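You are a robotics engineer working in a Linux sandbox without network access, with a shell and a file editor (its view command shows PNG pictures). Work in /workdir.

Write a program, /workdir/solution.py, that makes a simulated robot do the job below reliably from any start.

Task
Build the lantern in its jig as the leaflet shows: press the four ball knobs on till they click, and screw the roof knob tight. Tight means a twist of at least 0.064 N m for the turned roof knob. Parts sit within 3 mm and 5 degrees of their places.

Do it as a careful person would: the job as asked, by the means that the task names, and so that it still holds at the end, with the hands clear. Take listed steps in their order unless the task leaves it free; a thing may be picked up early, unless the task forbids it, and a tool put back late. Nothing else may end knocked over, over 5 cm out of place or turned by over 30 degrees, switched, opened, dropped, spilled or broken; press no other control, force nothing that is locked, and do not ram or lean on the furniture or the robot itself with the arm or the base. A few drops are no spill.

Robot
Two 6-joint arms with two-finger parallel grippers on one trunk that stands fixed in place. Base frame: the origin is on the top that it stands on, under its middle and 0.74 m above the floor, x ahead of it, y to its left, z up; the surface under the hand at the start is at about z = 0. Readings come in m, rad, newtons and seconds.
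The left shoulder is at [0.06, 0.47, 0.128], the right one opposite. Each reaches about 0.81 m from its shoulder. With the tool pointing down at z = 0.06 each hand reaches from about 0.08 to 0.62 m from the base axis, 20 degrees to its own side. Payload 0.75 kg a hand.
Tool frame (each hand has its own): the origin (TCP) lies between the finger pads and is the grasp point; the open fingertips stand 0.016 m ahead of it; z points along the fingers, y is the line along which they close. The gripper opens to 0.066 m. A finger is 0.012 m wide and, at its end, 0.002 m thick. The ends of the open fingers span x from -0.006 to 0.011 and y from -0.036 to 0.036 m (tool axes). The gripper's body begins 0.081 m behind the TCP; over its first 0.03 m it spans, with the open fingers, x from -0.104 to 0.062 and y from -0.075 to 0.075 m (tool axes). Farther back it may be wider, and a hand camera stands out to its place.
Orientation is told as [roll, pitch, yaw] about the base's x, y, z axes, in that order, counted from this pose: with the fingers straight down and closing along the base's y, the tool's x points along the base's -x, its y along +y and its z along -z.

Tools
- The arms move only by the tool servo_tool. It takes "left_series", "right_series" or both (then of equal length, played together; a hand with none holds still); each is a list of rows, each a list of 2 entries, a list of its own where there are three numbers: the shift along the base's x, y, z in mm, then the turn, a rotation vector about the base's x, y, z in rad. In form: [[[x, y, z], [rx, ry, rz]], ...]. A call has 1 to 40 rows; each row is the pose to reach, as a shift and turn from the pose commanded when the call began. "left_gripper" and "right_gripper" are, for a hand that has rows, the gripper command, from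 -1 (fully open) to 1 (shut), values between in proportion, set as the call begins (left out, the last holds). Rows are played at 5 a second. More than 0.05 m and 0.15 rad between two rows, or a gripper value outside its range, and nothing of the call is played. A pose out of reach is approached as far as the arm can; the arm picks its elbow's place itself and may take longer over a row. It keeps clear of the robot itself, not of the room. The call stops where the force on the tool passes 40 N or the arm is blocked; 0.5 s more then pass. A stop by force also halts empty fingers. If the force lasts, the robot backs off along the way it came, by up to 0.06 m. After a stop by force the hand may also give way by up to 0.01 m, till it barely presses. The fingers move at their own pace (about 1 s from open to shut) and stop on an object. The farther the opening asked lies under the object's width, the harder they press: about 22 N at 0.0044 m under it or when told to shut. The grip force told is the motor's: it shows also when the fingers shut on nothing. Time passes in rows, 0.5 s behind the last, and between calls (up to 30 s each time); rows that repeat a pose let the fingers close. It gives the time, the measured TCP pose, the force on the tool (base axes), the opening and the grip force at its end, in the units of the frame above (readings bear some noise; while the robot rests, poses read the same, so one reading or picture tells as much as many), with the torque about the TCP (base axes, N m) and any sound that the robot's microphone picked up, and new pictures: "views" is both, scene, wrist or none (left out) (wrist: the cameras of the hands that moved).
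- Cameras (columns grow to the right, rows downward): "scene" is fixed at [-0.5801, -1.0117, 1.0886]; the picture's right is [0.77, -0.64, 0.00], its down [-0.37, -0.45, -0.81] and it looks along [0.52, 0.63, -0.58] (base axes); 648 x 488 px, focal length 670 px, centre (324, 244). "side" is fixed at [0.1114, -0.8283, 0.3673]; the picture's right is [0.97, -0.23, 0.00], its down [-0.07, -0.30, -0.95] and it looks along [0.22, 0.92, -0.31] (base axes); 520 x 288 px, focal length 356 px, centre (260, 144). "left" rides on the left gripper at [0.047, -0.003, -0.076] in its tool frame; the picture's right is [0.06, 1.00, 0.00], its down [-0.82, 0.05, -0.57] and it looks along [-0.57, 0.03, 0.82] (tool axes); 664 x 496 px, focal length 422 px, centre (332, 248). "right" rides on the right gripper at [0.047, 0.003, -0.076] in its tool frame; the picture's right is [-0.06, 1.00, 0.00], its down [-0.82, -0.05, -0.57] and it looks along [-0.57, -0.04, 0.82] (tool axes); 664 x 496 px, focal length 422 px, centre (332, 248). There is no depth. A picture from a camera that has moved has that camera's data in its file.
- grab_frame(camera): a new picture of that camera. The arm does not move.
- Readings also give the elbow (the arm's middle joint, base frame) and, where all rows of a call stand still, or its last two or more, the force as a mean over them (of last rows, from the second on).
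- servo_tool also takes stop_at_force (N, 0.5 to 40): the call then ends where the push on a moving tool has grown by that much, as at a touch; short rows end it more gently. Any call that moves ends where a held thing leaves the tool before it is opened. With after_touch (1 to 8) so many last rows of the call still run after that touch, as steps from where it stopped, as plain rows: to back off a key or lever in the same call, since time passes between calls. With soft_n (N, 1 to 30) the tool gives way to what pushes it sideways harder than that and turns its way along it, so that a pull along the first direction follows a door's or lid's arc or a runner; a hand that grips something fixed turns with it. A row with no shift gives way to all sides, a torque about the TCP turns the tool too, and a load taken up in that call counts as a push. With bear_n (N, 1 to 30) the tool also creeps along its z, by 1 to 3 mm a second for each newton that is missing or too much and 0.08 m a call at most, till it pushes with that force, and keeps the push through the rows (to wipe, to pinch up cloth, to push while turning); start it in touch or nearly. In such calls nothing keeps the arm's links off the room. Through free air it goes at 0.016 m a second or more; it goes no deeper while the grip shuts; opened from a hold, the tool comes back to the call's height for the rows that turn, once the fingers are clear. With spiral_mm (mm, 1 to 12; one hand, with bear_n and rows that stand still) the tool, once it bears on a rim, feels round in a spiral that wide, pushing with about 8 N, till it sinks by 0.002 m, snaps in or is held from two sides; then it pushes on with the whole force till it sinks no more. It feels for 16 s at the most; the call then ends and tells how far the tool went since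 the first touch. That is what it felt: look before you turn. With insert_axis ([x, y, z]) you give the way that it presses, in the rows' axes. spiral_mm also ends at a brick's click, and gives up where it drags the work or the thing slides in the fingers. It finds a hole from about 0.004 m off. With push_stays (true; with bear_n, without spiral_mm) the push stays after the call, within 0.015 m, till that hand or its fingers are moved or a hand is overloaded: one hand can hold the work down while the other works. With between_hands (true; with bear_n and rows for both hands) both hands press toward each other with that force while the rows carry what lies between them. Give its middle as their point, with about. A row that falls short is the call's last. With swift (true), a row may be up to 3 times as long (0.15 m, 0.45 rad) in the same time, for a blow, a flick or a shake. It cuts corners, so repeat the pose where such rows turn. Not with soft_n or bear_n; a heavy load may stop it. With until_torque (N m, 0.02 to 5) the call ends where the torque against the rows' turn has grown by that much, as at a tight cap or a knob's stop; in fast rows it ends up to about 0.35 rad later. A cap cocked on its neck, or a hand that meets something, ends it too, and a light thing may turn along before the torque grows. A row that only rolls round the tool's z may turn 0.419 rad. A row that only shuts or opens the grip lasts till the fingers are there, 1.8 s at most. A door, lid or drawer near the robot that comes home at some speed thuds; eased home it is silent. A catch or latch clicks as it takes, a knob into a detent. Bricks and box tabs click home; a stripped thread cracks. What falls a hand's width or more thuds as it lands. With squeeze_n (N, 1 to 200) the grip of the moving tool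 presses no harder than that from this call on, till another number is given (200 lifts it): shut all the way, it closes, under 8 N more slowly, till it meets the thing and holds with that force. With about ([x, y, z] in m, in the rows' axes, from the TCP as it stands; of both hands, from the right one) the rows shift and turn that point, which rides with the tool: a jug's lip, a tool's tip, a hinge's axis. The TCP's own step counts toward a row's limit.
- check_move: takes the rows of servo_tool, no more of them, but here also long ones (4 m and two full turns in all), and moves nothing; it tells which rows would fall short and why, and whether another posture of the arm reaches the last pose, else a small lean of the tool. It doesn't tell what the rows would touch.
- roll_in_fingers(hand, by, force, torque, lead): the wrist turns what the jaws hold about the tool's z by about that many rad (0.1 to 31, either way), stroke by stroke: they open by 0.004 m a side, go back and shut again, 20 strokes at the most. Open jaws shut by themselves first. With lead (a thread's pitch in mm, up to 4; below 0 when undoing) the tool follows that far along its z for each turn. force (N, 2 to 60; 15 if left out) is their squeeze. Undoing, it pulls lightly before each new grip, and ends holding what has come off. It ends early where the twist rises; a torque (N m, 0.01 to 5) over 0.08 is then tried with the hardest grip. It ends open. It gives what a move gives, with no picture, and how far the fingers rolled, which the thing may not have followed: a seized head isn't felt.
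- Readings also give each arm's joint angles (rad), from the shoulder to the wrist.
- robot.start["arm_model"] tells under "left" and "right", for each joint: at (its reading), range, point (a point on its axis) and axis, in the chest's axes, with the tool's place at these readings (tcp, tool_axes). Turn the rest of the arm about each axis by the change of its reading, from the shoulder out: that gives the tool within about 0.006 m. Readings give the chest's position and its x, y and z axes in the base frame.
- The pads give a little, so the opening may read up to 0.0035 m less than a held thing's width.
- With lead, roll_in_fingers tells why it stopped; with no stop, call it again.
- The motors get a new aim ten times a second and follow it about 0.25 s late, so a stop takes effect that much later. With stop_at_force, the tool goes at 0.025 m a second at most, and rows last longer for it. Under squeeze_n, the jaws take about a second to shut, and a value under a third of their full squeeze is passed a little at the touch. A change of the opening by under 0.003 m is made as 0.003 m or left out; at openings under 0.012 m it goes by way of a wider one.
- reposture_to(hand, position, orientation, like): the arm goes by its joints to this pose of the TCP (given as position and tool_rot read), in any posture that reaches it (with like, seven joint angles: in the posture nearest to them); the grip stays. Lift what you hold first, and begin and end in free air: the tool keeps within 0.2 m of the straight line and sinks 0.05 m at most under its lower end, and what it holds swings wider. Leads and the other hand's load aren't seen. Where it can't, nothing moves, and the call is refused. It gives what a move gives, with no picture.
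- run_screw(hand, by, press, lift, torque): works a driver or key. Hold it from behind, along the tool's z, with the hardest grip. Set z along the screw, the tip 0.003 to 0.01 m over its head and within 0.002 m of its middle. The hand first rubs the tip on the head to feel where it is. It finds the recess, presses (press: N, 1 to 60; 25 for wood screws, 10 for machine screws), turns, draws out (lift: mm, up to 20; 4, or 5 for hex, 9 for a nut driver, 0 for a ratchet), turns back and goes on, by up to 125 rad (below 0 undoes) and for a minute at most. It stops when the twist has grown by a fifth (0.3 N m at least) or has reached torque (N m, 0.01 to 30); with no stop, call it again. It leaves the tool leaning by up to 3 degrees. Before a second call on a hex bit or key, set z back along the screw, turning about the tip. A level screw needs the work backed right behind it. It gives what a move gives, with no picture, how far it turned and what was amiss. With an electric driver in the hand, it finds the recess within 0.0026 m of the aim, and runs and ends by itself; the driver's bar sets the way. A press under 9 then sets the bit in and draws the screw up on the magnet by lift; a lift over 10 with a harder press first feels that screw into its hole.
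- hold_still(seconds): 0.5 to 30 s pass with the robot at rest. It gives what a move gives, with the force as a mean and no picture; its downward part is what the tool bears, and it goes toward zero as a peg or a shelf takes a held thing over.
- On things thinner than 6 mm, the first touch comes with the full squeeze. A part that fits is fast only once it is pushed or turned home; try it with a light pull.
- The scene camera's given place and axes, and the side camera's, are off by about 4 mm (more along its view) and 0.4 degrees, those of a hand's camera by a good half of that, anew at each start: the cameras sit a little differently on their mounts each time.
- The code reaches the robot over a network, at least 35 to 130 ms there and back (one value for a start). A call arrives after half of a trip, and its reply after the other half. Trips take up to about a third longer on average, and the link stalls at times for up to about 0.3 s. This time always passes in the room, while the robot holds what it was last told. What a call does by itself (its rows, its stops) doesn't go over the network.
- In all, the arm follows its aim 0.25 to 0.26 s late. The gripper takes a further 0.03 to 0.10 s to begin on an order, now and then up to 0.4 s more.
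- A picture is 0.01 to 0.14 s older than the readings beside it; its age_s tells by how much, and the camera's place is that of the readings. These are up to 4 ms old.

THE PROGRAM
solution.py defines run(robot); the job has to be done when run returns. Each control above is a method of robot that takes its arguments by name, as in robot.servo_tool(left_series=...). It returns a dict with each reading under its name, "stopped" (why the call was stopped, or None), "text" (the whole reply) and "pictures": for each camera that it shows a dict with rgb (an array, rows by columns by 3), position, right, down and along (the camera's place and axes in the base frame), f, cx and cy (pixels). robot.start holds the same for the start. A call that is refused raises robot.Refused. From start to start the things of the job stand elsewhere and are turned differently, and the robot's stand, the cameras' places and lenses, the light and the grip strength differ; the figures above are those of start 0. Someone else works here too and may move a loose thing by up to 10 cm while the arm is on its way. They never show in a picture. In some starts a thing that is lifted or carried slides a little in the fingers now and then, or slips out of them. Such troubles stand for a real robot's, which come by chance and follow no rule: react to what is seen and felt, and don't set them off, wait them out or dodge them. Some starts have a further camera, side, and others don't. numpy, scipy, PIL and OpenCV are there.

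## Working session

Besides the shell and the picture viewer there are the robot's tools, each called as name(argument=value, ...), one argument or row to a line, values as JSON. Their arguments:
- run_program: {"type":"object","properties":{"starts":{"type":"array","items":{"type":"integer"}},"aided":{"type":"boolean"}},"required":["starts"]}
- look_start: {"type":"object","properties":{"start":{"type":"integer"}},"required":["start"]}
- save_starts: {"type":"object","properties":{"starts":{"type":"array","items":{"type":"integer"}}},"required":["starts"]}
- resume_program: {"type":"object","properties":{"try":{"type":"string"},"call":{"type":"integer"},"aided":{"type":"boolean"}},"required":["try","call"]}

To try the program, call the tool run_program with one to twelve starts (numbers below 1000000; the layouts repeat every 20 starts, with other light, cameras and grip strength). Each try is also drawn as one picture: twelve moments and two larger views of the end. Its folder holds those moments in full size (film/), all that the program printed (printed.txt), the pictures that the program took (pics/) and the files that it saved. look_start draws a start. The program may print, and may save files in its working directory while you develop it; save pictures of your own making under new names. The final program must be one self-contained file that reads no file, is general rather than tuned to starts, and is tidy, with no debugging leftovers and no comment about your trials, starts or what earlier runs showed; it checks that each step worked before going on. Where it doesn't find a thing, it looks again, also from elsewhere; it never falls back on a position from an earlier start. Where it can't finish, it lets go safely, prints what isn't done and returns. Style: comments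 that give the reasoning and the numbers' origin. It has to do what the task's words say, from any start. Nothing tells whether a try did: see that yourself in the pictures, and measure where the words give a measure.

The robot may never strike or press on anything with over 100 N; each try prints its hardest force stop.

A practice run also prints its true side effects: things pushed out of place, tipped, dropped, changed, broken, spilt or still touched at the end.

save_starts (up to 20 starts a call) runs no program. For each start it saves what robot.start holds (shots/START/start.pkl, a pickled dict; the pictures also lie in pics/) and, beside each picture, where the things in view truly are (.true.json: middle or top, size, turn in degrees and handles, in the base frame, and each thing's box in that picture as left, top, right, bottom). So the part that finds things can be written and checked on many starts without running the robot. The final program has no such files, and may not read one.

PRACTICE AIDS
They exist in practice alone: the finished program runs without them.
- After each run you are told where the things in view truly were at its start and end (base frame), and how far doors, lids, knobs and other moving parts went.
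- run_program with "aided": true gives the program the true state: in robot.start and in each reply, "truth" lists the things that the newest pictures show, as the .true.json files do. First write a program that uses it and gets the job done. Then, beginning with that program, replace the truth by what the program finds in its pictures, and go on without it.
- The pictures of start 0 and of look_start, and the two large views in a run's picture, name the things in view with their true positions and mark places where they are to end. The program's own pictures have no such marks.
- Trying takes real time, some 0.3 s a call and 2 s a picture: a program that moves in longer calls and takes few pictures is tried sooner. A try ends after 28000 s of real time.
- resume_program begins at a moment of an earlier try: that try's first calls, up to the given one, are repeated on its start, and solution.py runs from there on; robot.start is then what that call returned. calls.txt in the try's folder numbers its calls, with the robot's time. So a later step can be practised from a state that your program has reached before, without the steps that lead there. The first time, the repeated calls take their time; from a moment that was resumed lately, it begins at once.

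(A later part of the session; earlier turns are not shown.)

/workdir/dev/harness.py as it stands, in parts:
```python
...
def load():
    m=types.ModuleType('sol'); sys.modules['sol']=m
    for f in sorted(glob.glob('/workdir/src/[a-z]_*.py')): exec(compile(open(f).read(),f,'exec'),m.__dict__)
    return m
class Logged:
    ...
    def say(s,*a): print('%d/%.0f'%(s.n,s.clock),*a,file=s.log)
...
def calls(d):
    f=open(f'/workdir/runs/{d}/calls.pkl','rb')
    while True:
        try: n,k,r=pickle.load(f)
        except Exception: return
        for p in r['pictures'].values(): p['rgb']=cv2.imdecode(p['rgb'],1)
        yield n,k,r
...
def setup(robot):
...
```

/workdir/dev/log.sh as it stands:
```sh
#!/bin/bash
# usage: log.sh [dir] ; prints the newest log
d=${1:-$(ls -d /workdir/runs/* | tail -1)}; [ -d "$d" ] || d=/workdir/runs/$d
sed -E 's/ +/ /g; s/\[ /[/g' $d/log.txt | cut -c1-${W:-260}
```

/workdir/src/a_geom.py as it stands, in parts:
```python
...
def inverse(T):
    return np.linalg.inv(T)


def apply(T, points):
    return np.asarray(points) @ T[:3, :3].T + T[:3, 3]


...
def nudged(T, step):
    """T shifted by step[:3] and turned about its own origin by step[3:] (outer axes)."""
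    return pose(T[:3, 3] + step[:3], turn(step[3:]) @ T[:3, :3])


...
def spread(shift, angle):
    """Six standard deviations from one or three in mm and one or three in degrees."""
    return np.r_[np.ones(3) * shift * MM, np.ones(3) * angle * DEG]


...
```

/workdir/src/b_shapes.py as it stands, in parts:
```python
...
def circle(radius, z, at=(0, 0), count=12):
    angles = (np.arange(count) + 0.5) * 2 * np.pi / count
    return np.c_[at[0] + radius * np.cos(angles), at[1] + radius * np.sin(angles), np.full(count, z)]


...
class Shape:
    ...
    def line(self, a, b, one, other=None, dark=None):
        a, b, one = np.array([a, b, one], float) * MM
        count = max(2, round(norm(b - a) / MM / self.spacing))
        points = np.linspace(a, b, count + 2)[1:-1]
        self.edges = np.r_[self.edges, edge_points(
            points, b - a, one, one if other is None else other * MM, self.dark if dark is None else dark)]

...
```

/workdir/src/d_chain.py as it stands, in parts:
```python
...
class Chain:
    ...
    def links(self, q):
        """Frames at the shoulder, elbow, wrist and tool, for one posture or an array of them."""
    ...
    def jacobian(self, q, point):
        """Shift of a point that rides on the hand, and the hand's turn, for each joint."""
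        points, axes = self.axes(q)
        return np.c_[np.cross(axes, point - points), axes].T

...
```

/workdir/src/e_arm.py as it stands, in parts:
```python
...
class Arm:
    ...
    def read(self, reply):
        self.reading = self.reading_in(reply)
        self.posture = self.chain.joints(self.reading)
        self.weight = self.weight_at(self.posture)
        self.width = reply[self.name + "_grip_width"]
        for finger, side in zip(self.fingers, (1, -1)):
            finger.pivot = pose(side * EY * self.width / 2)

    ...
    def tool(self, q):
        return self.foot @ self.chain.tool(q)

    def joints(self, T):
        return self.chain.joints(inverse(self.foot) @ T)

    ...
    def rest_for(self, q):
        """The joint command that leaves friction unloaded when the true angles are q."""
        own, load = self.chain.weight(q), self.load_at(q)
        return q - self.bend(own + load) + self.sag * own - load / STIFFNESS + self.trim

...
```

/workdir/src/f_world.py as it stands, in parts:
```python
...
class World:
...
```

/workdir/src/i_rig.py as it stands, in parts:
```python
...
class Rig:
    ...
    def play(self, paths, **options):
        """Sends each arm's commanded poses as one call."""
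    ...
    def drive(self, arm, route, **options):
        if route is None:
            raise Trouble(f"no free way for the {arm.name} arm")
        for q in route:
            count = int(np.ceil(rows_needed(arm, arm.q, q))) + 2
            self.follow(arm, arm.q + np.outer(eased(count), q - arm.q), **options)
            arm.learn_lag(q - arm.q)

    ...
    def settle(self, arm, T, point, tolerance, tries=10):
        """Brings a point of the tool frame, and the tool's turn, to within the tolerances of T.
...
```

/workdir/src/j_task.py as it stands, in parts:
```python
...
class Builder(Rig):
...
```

```bash
cd /workdir && export OMP_NUM_THREADS=1 OPENBLAS_NUM_THREADS=1 && python3 - <<'E' | sed -E 's/\[ +/[/g' | cut -c1-200
import sys; sys.path[:0]=['dev']
import harness,pickle,numpy as np
for i,(n,k,r) in enumerate(harness.calls('010_start0'),49):
    if (52<=i<84 or 193<i<201) and 'left_series' in k:
        print(i,len(k['left_series']),r['left_wrist_force'],r.get('left_mean force'),r['left_moment'],r['left_position'])
E
```

```text
52 1 [1.3, 0.1, -0.3] [1.76, -0.48, 0.54] [0.17, 0.08, -0.06] [0.4317, 0.1962, 0.1805]
53 7 [-1.1, 0.8, 0.6] None [0.05, 0.02, 0.0] [0.4325, 0.1799, 0.1572]
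54 7 [-7.2, 3.5, -1.8] None [-0.03, -0.19, 0.1] [0.432, 0.1706, 0.1372]
55 1 [-7.7, 2.9, -2.2] [-7.38, 3.58, -1.91] [-0.04, -0.15, 0.08] [0.4321, 0.1706, 0.1373]
56 4 [4.9, -1.9, 2.1] None [0.15, 0.15, -0.11] [0.433, 0.1702, 0.1372]
57 5 [3.3, -1.9, 1.5] None [-0.02, -0.07, 0.01] [0.4334, 0.1704, 0.137]
58 4 [-0.1, 0.1, -0.5] None [0.16, 0.11, -0.09] [0.4311, 0.172, 0.1334]
59 4 [-3.5, 2.4, 0.3] None [0.09, 0.13, -0.1] [0.4331, 0.1707, 0.1365]
60 7 [-3.2, 1.6, 0.5] [-3.2, 1.76, 0.09] [0.11, 0.09, -0.1] [0.4333, 0.1705, 0.1367]
61 8 [7.4, -4.1, -0.4] None [0.13, 0.09, -0.06] [0.4337, 0.1697, 0.1619]
62 7 [6.0, -3.1, 0.1] None [0.03, 0.2, -0.09] [0.4357, 0.1689, 0.198]
63 12 [-5.6, 8.4, -4.0] None [-0.2, -0.04, 0.05] [0.3768, -0.0388, 0.1763]
65 1 [-4.6, 6.9, -2.0] [-4.99, 6.39, -2.52] [-0.17, -0.04, 0.0] [0.377, -0.0389, 0.1766]
66 4 [2.2, -3.0, 1.1] None [0.02, -0.04, 0.02] [0.3783, -0.0386, 0.1763]
67 8 [-6.9, 8.7, -3.4] None [-0.18, -0.1, 0.07] [0.3771, -0.0377, 0.1573]
68 4 [1.7, -1.9, 0.3] None [0.11, 0.03, -0.01] [0.3784, -0.0387, 0.1581]
69 4 [2.5, -3.2, 1.6] None [0.11, 0.02, 0.0] [0.378, -0.0384, 0.1568]
70 1 [2.4, -3.3, 0.4] [2.25, -2.71, 1.06] [0.1, 0.05, -0.05] [0.378, -0.0384, 0.1568]
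71 4 [0.0, -0.7, 0.2] None [0.07, 0.01, -0.03] [0.3776, -0.0382, 0.1567]
72 4 [2.6, -2.7, 1.9] None [0.14, 0.09, -0.04] [0.3774, -0.0385, 0.1582]
73 4 [1.4, -2.0, 1.2] None [0.06, 0.03, -0.02] [0.3777, -0.0388, 0.1582]
74 4 [-3.1, 3.0, -0.6] None [0.14, 0.02, -0.03] [0.3769, -0.0384, 0.1565]
75 4 [-0.1, 0.1, 1.3] None [0.2, 0.08, -0.06] [0.3771, -0.0387, 0.1566]
76 4 [-8.3, 10.6, -4.0] None [-0.15, -0.13, 0.08] [0.3773, -0.0392, 0.1582]
77 4 [-4.0, 5.1, -2.6] None [-0.09, -0.12, 0.05] [0.3783, -0.0391, 0.1543]
78 4 [8.4, -9.5, 4.8] None [0.29, 0.21, -0.05] [0.3775, -0.0395, 0.1539]
79 4 [9.0, -11.3, 1.4] None [0.16, 0.13, -0.08] [0.3778, -0.0387, 0.1526]
80 5 [6.0, -6.8, 1.2] None [0.14, 0.14, -0.06] [0.3778, -0.039, 0.1552]
81 4 [-0.5, 1.5, 0.8] None [0.04, -0.09, 0.0] [0.3777, -0.0384, 0.1535]
82 4 [-8.3, 9.9, -2.5] None [-0.27, -0.1, 0.06] [0.3774, -0.039, 0.1518]
83 4 [0.1, 0.1, 1.0] None [0.12, -0.01, -0.07] [0.3777, -0.039, 0.1506]
194 7 [-0.7, 0.3, -0.5] None [-0.02, -0.04, -0.02] [0.267, 0.0708, 0.1607]
195 1 [0.4, 0.7, -0.9] [-0.38, 0.34, -0.51] [0.01, -0.02, 0.0] [0.2671, 0.0708, 0.1607]
196 4 [1.5, -1.5, 0.0] None [-0.06, -0.06, 0.01] [0.2671, 0.0715, 0.159]
197 4 [3.9, -7.4, 1.4] None [0.06, 0.15, 0.02] [0.2672, 0.0715, 0.1581]
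198 4 [1.8, -2.2, 0.7] None [-0.01, -0.1, 0.0] [0.2668, 0.0704, 0.1583]
199 4 [0.6, 0.1, -1.6] None [-0.2, -0.13, 0.02] [0.2681, 0.0721, 0.1583]
200 4 [2.1, -3.4, 1.6] None [0.16, 0.2, -0.01] [0.2673, 0.0714, 0.1584]
```

```bash
cd /workdir && cp solution.py dev/stub.py && cat > solution.py <<'E'
import sys,traceback
sys.path[:0]=['/workdir/dev']
import harness,numpy as np
def run(robot):
    S,R=harness.setup(robot); rig=S.Builder(R); arm=rig.world.arms[0]
    np.set_printoptions(formatter={'float':lambda x:'%5.1f'%x})
    q=np.array([-20,-50,41,-18.8,70,38.6])*S.DEG
    rig.drive(arm,[q,q])
    def go(rows):
        r=R.servo_tool(left_series=[[[0,0,z],[0,0,0]] for z in rows]); arm.read(r); return r
    for name,rows in (('tiny',[0.001]),('.02',[0.02]),('.1',[0.1]),('.3',[0.3]),('.3x4',[0.3]*4),('1',[1.]),('1x4',[1.]*4),('ramp1',list(np.linspace(.1,1,10))),('ramp3',list(np.linspace(.1,3,30))),('there and back',[3,3,0.])):
        Q=[];F=[]
        for k in range(12):
            r=go([z*(-1)**k for z in rows]); Q.append(arm.posture*1e3); F.append(r['left_wrist_force'][0])
        Q=np.array(Q); R.say(name,'sd',np.std(Q[2:]-Q[:-2],0)/2**.5,'F',np.array(F))
E
```

```text
(no output)
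```

run_program(
  starts=[0],
  aided=true,
)

```text
start 0: the program ran to its end; ended at 208 s after 122 calls; force stops 0; side effects: none; picture: runs/011_start0/film.png
truly, at the start (base frame, m): corner post middle [0.247, 0.165, 0.083], turned -90.0 degrees; cross panel middle [0.247, 0.285, 0.064], turned -90.0 degrees; corner post middle [0.309, 0.165, 0.083], turned -90.0 degrees; cross panel middle [0.309, 0.285, 0.064], turned -90.0 degrees; corner post middle [0.371, 0.165, 0.083], turned -90.0 degrees; cross panel middle [0.371, 0.285, 0.064], turned -90.0 degrees; corner post middle [0.433, 0.165, 0.083], turned -90.0 degrees; cross panel middle [0.433, 0.285, 0.064], turned -90.0 degrees; pillar candle middle [0.486, 0.073, 0.033], turned -160.0 degrees; square top frame middle [0.3, -0.19, 0.017], turned -90.0 degrees; tin roof middle [0.496, -0.2, 0.035], turned 89.0 degrees; ball knob middle [0.409, -0.301, 0.01], turned -145.0 degrees; ball knob middle [0.365, -0.325, 0.01], turned 97.0 degrees; ball knob middle [0.503, -0.108, 0.01], turned -66.0 degrees; ball knob middle [0.276, -0.361, 0.01], turned -119.0 degrees; turned roof knob middle [0.496, 0.222, 0.022], turned 144.0 degrees
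truly, at the end (base frame, m): corner post middle [0.247, 0.165, 0.083], turned -90.0 degrees; cross panel middle [0.247, 0.285, 0.064], turned -90.0 degrees; corner post middle [0.309, 0.165, 0.083], turned -90.0 degrees; cross panel middle [0.309, 0.285, 0.064], turned -90.0 degrees; corner post middle [0.371, 0.165, 0.083], turned -90.0 degrees; cross panel middle [0.371, 0.285, 0.064], turned -90.0 degrees; corner post middle [0.433, 0.165, 0.083], turned -90.0 degrees; cross panel middle [0.433, 0.285, 0.064], turned -90.0 degrees; pillar candle middle [0.486, 0.073, 0.033], turned -160.0 degrees; square top frame middle [0.3, -0.19, 0.017], turned -90.0 degrees; tin roof middle [0.496, -0.2, 0.035], turned 89.0 degrees; ball knob middle [0.409, -0.301, 0.01], turned -145.0 degrees; ball knob middle [0.365, -0.325, 0.01], turned 97.0 degrees; ball knob middle [0.503, -0.108, 0.01], turned -66.0 degrees; ball knob middle [0.276, -0.361, 0.01], turned -119.0 degrees; turned roof knob middle [0.496, 0.222, 0.022], turned 144.0 degrees
```

```bash
cd /workdir && dev/log.sh
```

```text
14/15 tiny sd [0.0 0.2 0.3 0.0 0.1 0.1] F [-1.5 0.8 -1.1 -0.1 0.1 -0.1 -0.4 -0.1 -0.7 -0.2 0.0 -0.6]
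26/24 .02 sd [0.1 0.1 0.1 0.0 0.0 0.1] F [-0.4 0.2 -0.1 -0.7 1.1 -0.6 -0.2 -0.9 -1.0 -0.1 0.4 -1.1]
38/33 .1 sd [0.3 0.3 0.6 0.7 0.7 0.4] F [5.1 5.4 2.7 2.8 2.1 7.7 6.2 5.7 6.8 4.3 4.0 3.6]
50/42 .3 sd [0.1 0.3 1.1 0.2 0.5 0.2] F [7.6 10.5 -4.4 -4.9 -3.7 8.2 -4.0 -2.3 -7.2 -6.7 2.8 8.7]
62/59 .3x4 sd [0.2 0.5 1.0 0.6 0.9 0.7] F [8.2 6.6 5.8 -7.1 4.4 3.5 -7.3 0.6 0.6 3.7 4.3 9.0]
74/68 1 sd [0.3 0.2 0.7 0.9 0.7 0.8] F [-8.7 -3.9 0.7 5.7 4.5 8.3 2.5 1.5 -1.4 -2.0 -1.3 7.6]
86/84 1x4 sd [0.3 0.8 1.7 0.9 1.3 0.9] F [-7.5 -0.9 -1.2 2.7 -8.6 1.1 -3.8 -0.6 -5.3 -1.1 -6.0 -3.1]
98/115 ramp1 sd [0.2 0.5 1.6 0.7 1.5 1.1] F [-10.0 1.3 3.4 2.9 -9.3 -8.3 -3.2 9.0 -9.8 8.9 -10.3 8.7]
110/194 ramp3 sd [0.4 0.6 1.4 1.1 1.5 1.9] F [-9.1 7.2 -8.3 5.8 -9.0 -2.5 -4.7 1.2 -8.4 2.1 -2.6 8.0]
122/208 there and back sd [0.5 0.9 3.5 0.6 1.8 1.5] F [3.0 -0.6 6.1 -3.2 7.7 2.7 4.0 -4.9 3.1 -1.9 7.8 -5.8]
```

```bash
cd /workdir && cat > solution.py <<'E'
import sys,traceback
sys.path[:0]=['/workdir/dev']
import harness,numpy as np
def run(robot):
    S,R=harness.setup(robot); rig=S.Builder(R); arm=rig.world.arms[0]; S.note=lambda *a:None
    np.set_printoptions(formatter={'float':lambda x:'%5.2f'%x})
    q=np.array([-20,-50,41,-18.8,70,38.6])*S.DEG
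    rig.drive(arm,[q+.05,q-.05,q]); T0=arm.T; point=S.apply(S.inverse(T0),T0[:3,3]-[0,0,.13]); rnd=np.random.default_rng(0)
    for name,pat in (('now',[.75,.75,.75,0]),('llr',[.85,.85,0]),('l',[.9]),('ll',[.8,.8]),('lr',[1.1,0])):
        E=[];M=[];U=[]
        def follow(arm,postures):
            g=postures[-1]; h=np.clip((g-arm.q)/1.5e-3,-1,1); r=arm.rest_for(g)
            rig.play({arm:arm.chain.tool(np.array([r+k*S.BAND*h for k in pat]))})
            E.append((S.apply(arm.T,point)-S.apply(arm.tool(g),point))*1e3); M.append(np.where(abs(h)>.9,(arm.q-g)*np.sign(h)*1e3,np.nan)); U.append(np.where(abs(h)<.01,(arm.q-g)*1e3,np.nan))
        rig.follow=follow; n=0
        while len(E)<70:
            rig.settle(arm,S.nudged(T0,rnd.standard_normal(6)*S.spread(.8,.1)),point,S.spread((.4,.4,1.5),.8)); n+=1
        R.say(name,'steps %.1f'%(len(E)/n),'rms',np.sqrt(np.mean(np.square(E),0)),'over',np.nanmean(M,0),'sd',np.nanstd(M,0),'still',np.nanstd(U,0))
E
```

```text
(no output)
```

run_program(
  starts=[0,1],
  aided=true,
)

```text
start 0: the program ran to its end; ended at 405 s after 377 calls; force stops 0; side effects: none; picture: runs/012_start0/film.png
truly, at the start (base frame, m): corner post middle [0.247, 0.165, 0.083], turned -90.0 degrees; cross panel middle [0.247, 0.285, 0.064], turned -90.0 degrees; corner post middle [0.309, 0.165, 0.083], turned -90.0 degrees; cross panel middle [0.309, 0.285, 0.064], turned -90.0 degrees; corner post middle [0.371, 0.165, 0.083], turned -90.0 degrees; cross panel middle [0.371, 0.285, 0.064], turned -90.0 degrees; corner post middle [0.433, 0.165, 0.083], turned -90.0 degrees; cross panel middle [0.433, 0.285, 0.064], turned -90.0 degrees; pillar candle middle [0.486, 0.073, 0.033], turned -160.0 degrees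; square top frame middle [0.3, -0.19, 0.017], turned -90.0 degrees; tin roof middle [0.496, -0.2, 0.035], turned 89.0 degrees; ball knob middle [0.409, -0.301, 0.01], turned -145.0 degrees; ball knob middle [0.365, -0.325, 0.01], turned 97.0 degrees; ball knob middle [0.503, -0.108, 0.01], turned -66.0 degrees; ball knob middle [0.276, -0.361, 0.01], turned -119.0 degrees; turned roof knob middle [0.496, 0.222, 0.022], turned 144.0 degrees
truly, at the end (base frame, m): corner post middle [0.247, 0.165, 0.083], turned -90.0 degrees; cross panel middle [0.247, 0.285, 0.064], turned -90.0 degrees; corner post middle [0.309, 0.165, 0.083], turned -90.0 degrees; cross panel middle [0.309, 0.285, 0.064], turned -90.0 degrees; corner post middle [0.371, 0.165, 0.083], turned -90.0 degrees; cross panel middle [0.371, 0.285, 0.064], turned -90.0 degrees; corner post middle [0.433, 0.165, 0.083], turned -90.0 degrees; cross panel middle [0.433, 0.285, 0.064], turned -90.0 degrees; pillar candle middle [0.486, 0.073, 0.033], turned -160.0 degrees; square top frame middle [0.3, -0.19, 0.017], turned -90.0 degrees; tin roof middle [0.496, -0.2, 0.035], turned 89.0 degrees; ball knob middle [0.409, -0.301, 0.01], turned -145.0 degrees; ball knob middle [0.365, -0.325, 0.01], turned 97.0 degrees; ball knob middle [0.503, -0.108, 0.01], turned -66.0 degrees; ball knob middle [0.276, -0.361, 0.01], turned -119.0 degrees; turned roof knob middle [0.496, 0.222, 0.022], turned 144.0 degrees

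start 1: the program ran to its end; ended at 399 s after 369 calls; force stops 0; side effects: none; picture: runs/012_start1/film.png
truly, at the start (base frame, m): corner post middle [0.247, 0.165, 0.083], turned -90.0 degrees; cross panel middle [0.247, 0.285, 0.064], turned -90.0 degrees; corner post middle [0.309, 0.165, 0.083], turned -90.0 degrees; cross panel middle [0.309, 0.285, 0.064], turned -90.0 degrees; corner post middle [0.371, 0.165, 0.083], turned -90.0 degrees; cross panel middle [0.371, 0.285, 0.064], turned -90.0 degrees; corner post middle [0.433, 0.165, 0.083], turned -90.0 degrees; cross panel middle [0.433, 0.285, 0.064], turned -90.0 degrees; pillar candle middle [0.449, -0.138, 0.033], turned 87.0 degrees; square top frame middle [0.3, -0.19, 0.017], turned -90.0 degrees; tin roof middle [0.576, -0.295, 0.035], turned 27.0 degrees; ball knob middle [0.178, -0.058, 0.01], turned 52.0 degrees; ball knob middle [0.443, -0.054, 0.01], turned -5.0 degrees; ball knob middle [0.422, -0.25, 0.01], turned -19.0 degrees; ball knob middle [0.161, -0.22, 0.01], turned 74.0 degrees; turned roof knob middle [0.122, 0.013, 0.022], turned -73.0 degrees
truly, at the end (base frame, m): corner post middle [0.247, 0.165, 0.083], turned -90.0 degrees; cross panel middle [0.247, 0.285, 0.064], turned -90.0 degrees; corner post middle [0.309, 0.165, 0.083], turned -90.0 degrees; cross panel middle [0.309, 0.285, 0.064], turned -90.0 degrees; corner post middle [0.371, 0.165, 0.083], turned -90.0 degrees; cross panel middle [0.371, 0.285, 0.064], turned -90.0 degrees; corner post middle [0.433, 0.165, 0.083], turned -90.0 degrees; cross panel middle [0.433, 0.285, 0.064], turned -90.0 degrees; pillar candle middle [0.449, -0.138, 0.033], turned 87.0 degrees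; square top frame middle [0.3, -0.19, 0.017], turned -90.0 degrees; tin roof middle [0.576, -0.295, 0.035], turned 27.0 degrees; ball knob middle [0.178, -0.058, 0.01], turned 52.0 degrees; ball knob middle [0.443, -0.054, 0.01], turned -5.0 degrees; ball knob middle [0.422, -0.25, 0.01], turned -19.0 degrees; ball knob middle [0.161, -0.22, 0.01], turned 74.0 degrees; turned roof knob middle [0.122, 0.013, 0.022], turned -73.0 degrees
```

```bash
cd /workdir && for d in $(ls runs | tail -2); do dev/log.sh $d; done; cp dev/stub.py solution.py
```

```text
76/109 now steps 6.1 rms [1.02 0.65 2.18] over [0.74 -2.75 -0.14 0.22 1.54 0.54] sd [2.03 3.39 4.94 1.82 4.43 1.36] still [0.56 1.01 3.77 1.89 4.29 2.78]
155/202 llr steps 5.6 rms [0.94 0.68 2.15] over [0.54 -3.06 1.08 2.22 0.82 0.22] sd [1.40 4.02 6.32 2.28 4.78 1.81] still [0.54 1.08 3.83 1.80 4.57 2.81]
231/262 l steps 7.6 rms [0.94 0.89 1.68] over [1.41 -1.82 1.60 1.04 0.89 1.24] sd [2.26 3.29 5.71 2.00 3.97 3.56] still [0.58 0.98 3.40 2.48 4.81 2.10]
305/334 ll steps 5.7 rms [0.92 0.92 1.74] over [1.28 -3.63 0.41 0.98 1.52 0.57] sd [1.67 2.57 4.81 2.78 5.39 3.77] still [0.57 1.09 3.60 1.87 4.10 2.29]
377/405 lr steps 6.0 rms [0.83 0.55 1.93] over [0.34 -2.98 -1.14 1.01 1.85 0.06] sd [1.40 2.82 4.96 2.68 5.95 3.29] still [0.56 1.17 5.95 2.11 3.85 2.41]
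77/111 now steps 6.2 rms [1.06 0.72 2.92] over [1.20 -4.18 2.30 0.76 2.61 0.98] sd [1.17 3.20 5.83 2.20 5.85 3.62] still [0.62 1.20 4.91 2.08 4.71 2.58]
148/195 llr steps 7.1 rms [1.15 0.98 2.33] over [2.32 -3.42 1.50 1.16 0.92 1.30] sd [1.48 2.60 6.29 2.18 5.10 2.86] still [0.75 1.50 5.25 2.24 4.31 2.25]
219/251 l steps 6.5 rms [1.02 1.11 1.84] over [2.49 -2.79 1.04 2.93 1.10 2.24] sd [1.99 2.99 6.30 3.34 3.73 3.60] still [0.81 1.27 2.96 2.03 4.25 2.32]
291/322 ll steps 7.2 rms [0.87 0.84 2.07] over [1.74 -3.11 1.24 1.50 0.52 0.71] sd [1.39 3.86 5.37 2.80 3.72 3.20] still [0.44 1.49 3.14 1.82 3.82 1.86]
369/399 lr steps 4.9 rms [0.89 0.54 2.29] over [1.00 -3.86 -0.95 -0.13 -0.21 -0.57] sd [1.25 3.17 6.02 2.03 4.41 3.33] still [0.54 1.15 4.34 1.90 3.50 2.41]
```

```bash
cd /workdir && cat > solution.py <<'E'
import sys,traceback
sys.path[:0]=['/workdir/dev']
import harness,numpy as np
def run(robot):
    S,R=harness.setup(robot); rig=S.Builder(R); arm=rig.world.arms[0]
    np.set_printoptions(formatter={'float':lambda x:'%5.1f'%x})
    q=np.array([-0,-50,41,0,70,0])*S.DEG
    rig.drive(arm,[q+.05,q-.05,q])
    def go(rows):
        r=R.servo_tool(left_series=[[list(map(float,s[:3])),list(map(float,s[3:]*1e-3))] for s in rows]); arm.read(r); return r
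    for s in ([0,0,.05,0,0,0],[0,0,.3,0,0,0],[0,1,0,0,0,0],[0,0,0,0,0,.1],[0,0,0,0,0,.5],[0,0,0,0,0,2],[0,0,0,0,0,6],[0,0,.3,0,0,.1],[0,0,.3,0,0,2],[0,0,3,0,0,0],[0,0,8,0,0,0],[0,8,0,0,0,0],[0,0,0,0,0,30]):
        Q=[];F=[]
        for k in range(20):
            r=go([np.array(s)*(-1)**k]); Q.append(arm.posture*1e3); F.append(np.r_[r['left_wrist_force'],np.array(r['left_moment'])*100])
        Q=np.array(Q); F=np.array(F); R.say(s,'sd',np.std(Q[2:]-Q[:-2],0)/2**.5,'F',np.std(F[2:]-F[:-2],0)/2**.5,'drift',Q[-1]-Q[1],'Fx',F[:12,0].round().astype(int))
E
```

```text
(no output)
```

run_program(
  starts=[0],
  aided=true,
)

```text
start 0: the program ran to its end; ended at 209 s after 263 calls; force stops 0; side effects: none; picture: runs/013_start0/film.png
truly, at the start (base frame, m): corner post middle [0.247, 0.165, 0.083], turned -90.0 degrees; cross panel middle [0.247, 0.285, 0.064], turned -90.0 degrees; corner post middle [0.309, 0.165, 0.083], turned -90.0 degrees; cross panel middle [0.309, 0.285, 0.064], turned -90.0 degrees; corner post middle [0.371, 0.165, 0.083], turned -90.0 degrees; cross panel middle [0.371, 0.285, 0.064], turned -90.0 degrees; corner post middle [0.433, 0.165, 0.083], turned -90.0 degrees; cross panel middle [0.433, 0.285, 0.064], turned -90.0 degrees; pillar candle middle [0.486, 0.073, 0.033], turned -160.0 degrees; square top frame middle [0.3, -0.19, 0.017], turned -90.0 degrees; tin roof middle [0.496, -0.2, 0.035], turned 89.0 degrees; ball knob middle [0.409, -0.301, 0.01], turned -145.0 degrees; ball knob middle [0.365, -0.325, 0.01], turned 97.0 degrees; ball knob middle [0.503, -0.108, 0.01], turned -66.0 degrees; ball knob middle [0.276, -0.361, 0.01], turned -119.0 degrees; turned roof knob middle [0.496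, 0.222, 0.022], turned 144.0 degrees
truly, at the end (base frame, m): corner post middle [0.247, 0.165, 0.083], turned -90.0 degrees; cross panel middle [0.247, 0.285, 0.064], turned -90.0 degrees; corner post middle [0.309, 0.165, 0.083], turned -90.0 degrees; cross panel middle [0.309, 0.285, 0.064], turned -90.0 degrees; corner post middle [0.371, 0.165, 0.083], turned -90.0 degrees; cross panel middle [0.371, 0.285, 0.064], turned -90.0 degrees; corner post middle [0.433, 0.165, 0.083], turned -90.0 degrees; cross panel middle [0.433, 0.285, 0.064], turned -90.0 degrees; pillar candle middle [0.486, 0.073, 0.033], turned -160.0 degrees; square top frame middle [0.3, -0.19, 0.017], turned -90.0 degrees; tin roof middle [0.496, -0.2, 0.035], turned 89.0 degrees; ball knob middle [0.409, -0.301, 0.01], turned -145.0 degrees; ball knob middle [0.365, -0.325, 0.01], turned 97.0 degrees; ball knob middle [0.503, -0.108, 0.01], turned -66.0 degrees; ball knob middle [0.276, -0.361, 0.01], turned -119.0 degrees; turned roof knob middle [0.496, 0.222, 0.022], turned 144.0 degrees
```

```bash
cd /workdir && dev/log.sh; cp dev/stub.py solution.py
```

```text
23/24 [0, 0, 0.05, 0, 0, 0] sd [0.1 0.8 2.1 0.5 1.8 0.5] F [4.0 0.4 2.4 2.2 13.4 2.8] drift [0.8 0.6 2.4 -1.5 -3.0 -0.5] Fx [-12 -13 -12 0 -2 -1 1 -5 0 0 -1 1]
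43/40 [0, 0, 0.3, 0, 0, 0] sd [0.1 0.3 1.2 0.2 0.7 0.4] F [5.2 0.5 2.7 3.2 14.8 1.8] drift [-0.2 0.5 2.6 1.1 -2.1 -2.3] Fx [-10 6 7 7 -2 -2 -2 -2 -2 -5 -11 4]
63/55 [0, 1, 0, 0, 0, 0] sd [0.2 0.4 1.2 0.4 0.9 0.9] F [4.6 0.5 2.4 2.5 10.2 1.7] drift [0.8 0.6 1.3 -0.4 0.0 0.9] Fx [-3 -12 -4 -6 -5 2 3 1 -4 -4 -4 1]
83/70 [0, 0, 0, 0, 0, 0.1] sd [0.1 0.5 1.7 0.0 1.7 0.1] F [7.3 0.5 3.6 2.1 17.3 1.9] drift [-0.2 0.7 -1.8 0.1 1.1 -0.2] Fx [-7 -4 9 9 1 -5 -5 -4 -11 1 1 -7]
103/86 [0, 0, 0, 0, 0, 0.5] sd [0.2 0.8 2.7 0.6 1.7 0.4] F [5.5 0.4 2.9 3.0 15.2 2.3] drift [0.8 -1.4 5.0 -2.5 -1.6 1.6] Fx [-9 -8 -9 -7 -7 0 8 11 10 10 9 2]
123/101 [0, 0, 0, 0, 0, 2] sd [0.2 0.5 0.8 0.6 0.7 0.4] F [3.3 0.4 1.6 1.6 9.2 2.2] drift [0.6 0.7 -4.9 -0.3 2.2 0.6] Fx [-4 -5 -3 -4 -4 -6 -7 -13 -13 -12 -8 -5]
143/116 [0, 0, 0, 0, 0, 6] sd [0.2 0.4 0.8 1.0 1.0 1.1] F [4.0 0.5 2.1 3.4 9.3 2.4] drift [-0.4 0.6 1.8 2.3 -0.3 -1.1] Fx [7 9 10 -5 9 -4 -3 -3 3 3 4 5]
163/132 [0, 0, 0.3, 0, 0, 0.1] sd [0.0 0.5 0.9 0.0 0.8 0.0] F [4.1 0.4 2.0 2.3 8.4 2.3] drift [0.2 -0.8 -0.4 -0.1 -0.8 0.2] Fx [6 6 0 9 2 -6 -5 -5 -4 -5 -4 -2]
183/147 [0, 0, 0.3, 0, 0, 2] sd [0.1 0.4 0.7 0.1 0.8 0.1] F [3.5 0.4 1.8 2.0 8.5 1.9] drift [-0.6 0.3 -0.8 0.3 2.5 -0.6] Fx [-2 -1 -2 -2 4 3 -11 2 -4 -3 3 4]
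203/162 [0, 0, 3, 0, 0, 0] sd [0.3 0.8 4.6 0.5 2.9 0.8] F [3.6 0.5 1.7 1.9 2.2 2.0] drift [0.2 -2.3 7.4 -0.6 -6.2 1.2] Fx [-8 7 -13 4 -2 9 -8 5 -3 10 -4 10]
223/178 [0, 0, 8, 0, 0, 0] sd [0.1 0.8 5.3 0.4 3.1 0.5] F [1.7 0.6 0.3 2.9 1.7 2.4] drift [-0.4 3.2 -15.8 -0.3 11.6 0.7] Fx [-13 10 -12 8 -12 8 -8 12 -10 11 -10 8]
243/193 [0, 8, 0, 0, 0, 0] sd [0.8 0.7 1.9 0.5 1.2 0.9] F [5.4 0.4 2.6 2.5 12.1 2.2] drift [-1.2 -1.2 7.1 0.6 -5.9 -1.3] Fx [3 10 9 2 0 0 -9 6 7 10 1 -1]
263/209 [0, 0, 0, 0, 0, 30] sd [0.8 1.0 4.7 2.7 5.1 2.4] F [4.7 0.4 2.3 1.9 10.2 1.8] drift [-0.4 2.5 -17.1 4.5 8.6 -1.8] Fx [-4 -2 -11 6 -6 -1 -2 8 -10 5 -2 -1]
```

```bash
cd /workdir && export OMP_NUM_THREADS=1 OPENBLAS_NUM_THREADS=1 && python3 - <<'E'
import sys; sys.path[:0]=['dev']
import harness,pickle,numpy as np
import cv2
S=harness.load(); it=harness.calls('013_start0'); st=next(it)[2]; arm=S.World(st).arms[0]
Q=[];F=[]
for n,k,r in it:
    arm.read(r); Q.append(arm.posture*1e3); F.append(np.r_[r['left_wrist_force'],r['left_moment']])
Q=np.array(Q)[3:]; F=np.array(F)[3:]; Q-=Q[0]
im=np.full((900,1320,3),255,np.uint8)
def plot(y,y0,s,c):
    cv2.line(im,(0,y0),(1320,y0),(200,200,200))
    for i,v in enumerate(y): cv2.circle(im,(10+5*i,int(y0-s*v)),2,c if i%2 else tuple(int(x*.5+110) for x in c),-1)
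for i in range(0,261,20): cv2.line(im,(8+5*i,0),(8+5*i,900),(220,220,220))
plot(F[:,0],70,4,(0,0,0)); plot(Q[:,2],230,3,(255,0,0)); plot(Q[:,2]-F[:,0]*.6,400,3,(0,0,255)); plot(Q[:,1],540,5,(0,150,0)); plot(Q[:,4],660,3,(150,0,150)); plot(Q[:,0],830,5,(0,120,200))
cv2.imwrite('v/a.png',im)
E
```

```text
(no output)
```

View /workdir/v/a.png

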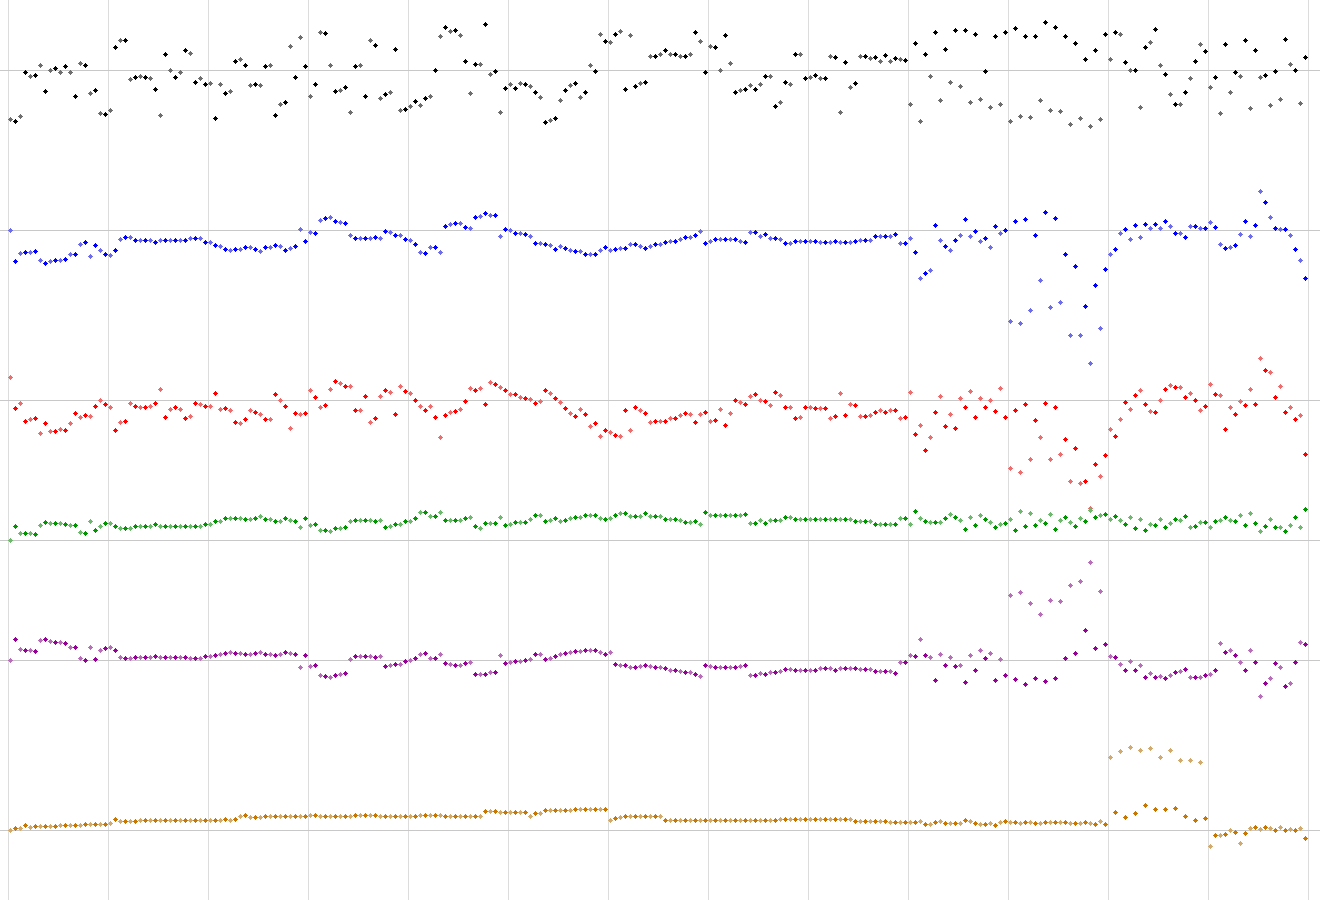

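```bash
cd /workdir && export OMP_NUM_THREADS=1 OPENBLAS_NUM_THREADS=1 && python3 - <<'E'
import sys; sys.path[:0]=['dev']
import harness,pickle,numpy as np
np.set_printoptions(formatter={'float':lambda x:'%6.2f'%x},linewidth=200)
S=harness.load()
for d in '012_start0','012_start1':
    it=harness.calls(d); st=next(it)[2]; arm=S.World(st).arms[0]; C=arm.command
    A=[];Q=[];L=[];L2=[]
    for n,k,r in it:
        a,b=k['left_series'][-1]; C=S.nudged(C,np.r_[np.array(a)*1e-3,b]); arm.read(r)
        if len(A)==8: C=arm.chain.tool(arm.posture)
        w=arm.chain.links(arm.posture)[2][:3,3]; J=arm.chain.jacobian(arm.posture,w)
        A.append(arm.chain.joints(C)); Q.append(arm.posture); L.append(J.T@np.r_[r['left_wrist_force'],r['left_moment']]); L2.append(J[3:].T@r['left_moment'])
    A,Q,L,L2=[np.array(x)[10:] for x in (A,Q,L,L2)]
    D=np.diff(A-Q,axis=0); dL=np.diff(L,axis=0)
    print('corr',np.array([np.corrcoef(D[:,j],dL[:,j])[0,1] for j in range(6)]))
    print('load/K sd',L.std(0)/S.STIFFNESS*1e3,'mean',L.mean(0)/S.STIFFNESS*1e3,'p2',np.percentile(L,2,0)/S.STIFFNESS*1e3,'p98',np.percentile(L,98,0)/S.STIFFNESS*1e3)
    for g in 0,.5,1,1.5:
        e=(A-Q+g*L/S.STIFFNESS)*1e3; print(g,'sd',e.std(0),'step sd',np.diff(e,axis=0).std(0),'lag3',(e[3:]-e[:-3]).std(0))
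    J=arm.chain.jacobian(arm.posture,arm.reading[:3,3]); e=(A-Q+L/S.STIFFNESS*[0,1,1,1,1,1])@J.T*1e3
    for sl in slice(0,70),slice(150,220): print('cart sd',e[sl].std(0),'step',np.diff(e[sl],axis=0).std(0))
E
```

```text
corr [ -0.02  -0.62  -0.09  -0.13  -0.03   0.03]
load/K sd [  6.11   3.81   2.53   0.95   4.87   2.74] mean [ -0.32   2.08   0.68   0.16   0.48   0.21] p2 [-13.04  -5.20  -3.53  -1.39  -6.75  -5.04] p98 [ 12.86  10.51   5.20   1.72   6.76   6.04]
0 sd [  1.65   6.88   6.31   2.42   4.92   2.75] step sd [  2.17   4.73   5.79   3.13   6.08   3.30] lag3 [  2.10   7.58   7.03   3.29   6.46   3.64]
0.5 sd [  3.29   5.46   6.33   2.41   5.49   2.97] step sd [  4.78   3.91   5.90   3.12   6.85   3.83] lag3 [  4.71   5.87   7.13   3.25   7.25   3.99]
1 sd [  6.13   4.42   6.59   2.48   6.92   3.73] step sd [  8.85   3.75   6.48   3.24   8.93   5.04] lag3 [  8.71   4.80   7.69   3.33   9.28   5.12]
1.5 sd [  9.11   4.06   7.08   2.64   8.81   4.76] step sd [ 13.07   4.33   7.43   3.47  11.63   6.56] lag3 [ 12.87   4.83   8.63   3.55  11.92   6.64]
cart sd [  0.80   0.61   1.92   2.87   5.72   3.64] step [  1.02   0.70   1.38   4.01   6.43   5.43]
cart sd [  1.06   1.11   2.23   3.20   5.09   4.05] step [  1.53   1.59   2.15   4.23   6.52   6.08]
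corr [ -0.16  -0.67  -0.41  -0.18  -0.18  -0.08]
load/K sd [  5.89   4.60   2.76   0.92   5.27   2.89] mean [  0.19   2.27   0.84   0.08  -0.00  -0.06] p2 [-11.76  -5.72  -3.99  -1.35  -7.41  -5.91] p98 [ 11.45  11.23   5.46   1.66   7.03   5.28]
0 sd [  1.58   8.02   6.42   2.47   4.88   2.50] step sd [  2.05   6.11   7.09   3.18   5.96   2.99] lag3 [  1.94   8.71   7.63   3.26   6.34   3.32]
0.5 sd [  3.19   6.16   6.18   2.45   5.52   2.80] step sd [  4.33   5.01   6.54   3.13   6.51   3.45] lag3 [  4.66   6.76   7.30   3.27   7.40   3.75]
1 sd [  5.94   4.71   6.24   2.53   7.14   3.69] step sd [  8.24   4.53   6.52   3.21   8.90   4.76] lag3 [  8.84   5.43   7.50   3.41   9.83   5.07]
1.5 sd [  8.81   4.12   6.59   2.68   9.24   4.85] step sd [ 12.31   4.87   7.04   3.42  12.09   6.43] lag3 [ 13.16   5.24   8.17   3.67  12.87   6.77]
cart sd [  1.08   0.69   1.66   3.41   5.32   2.74] step [  1.12   0.89   2.06   4.34   7.44   3.32]
cart sd [  1.01   1.06   2.47   3.64   6.16   4.18] step [  1.25   1.47   2.52   4.89   7.92   6.38]
```

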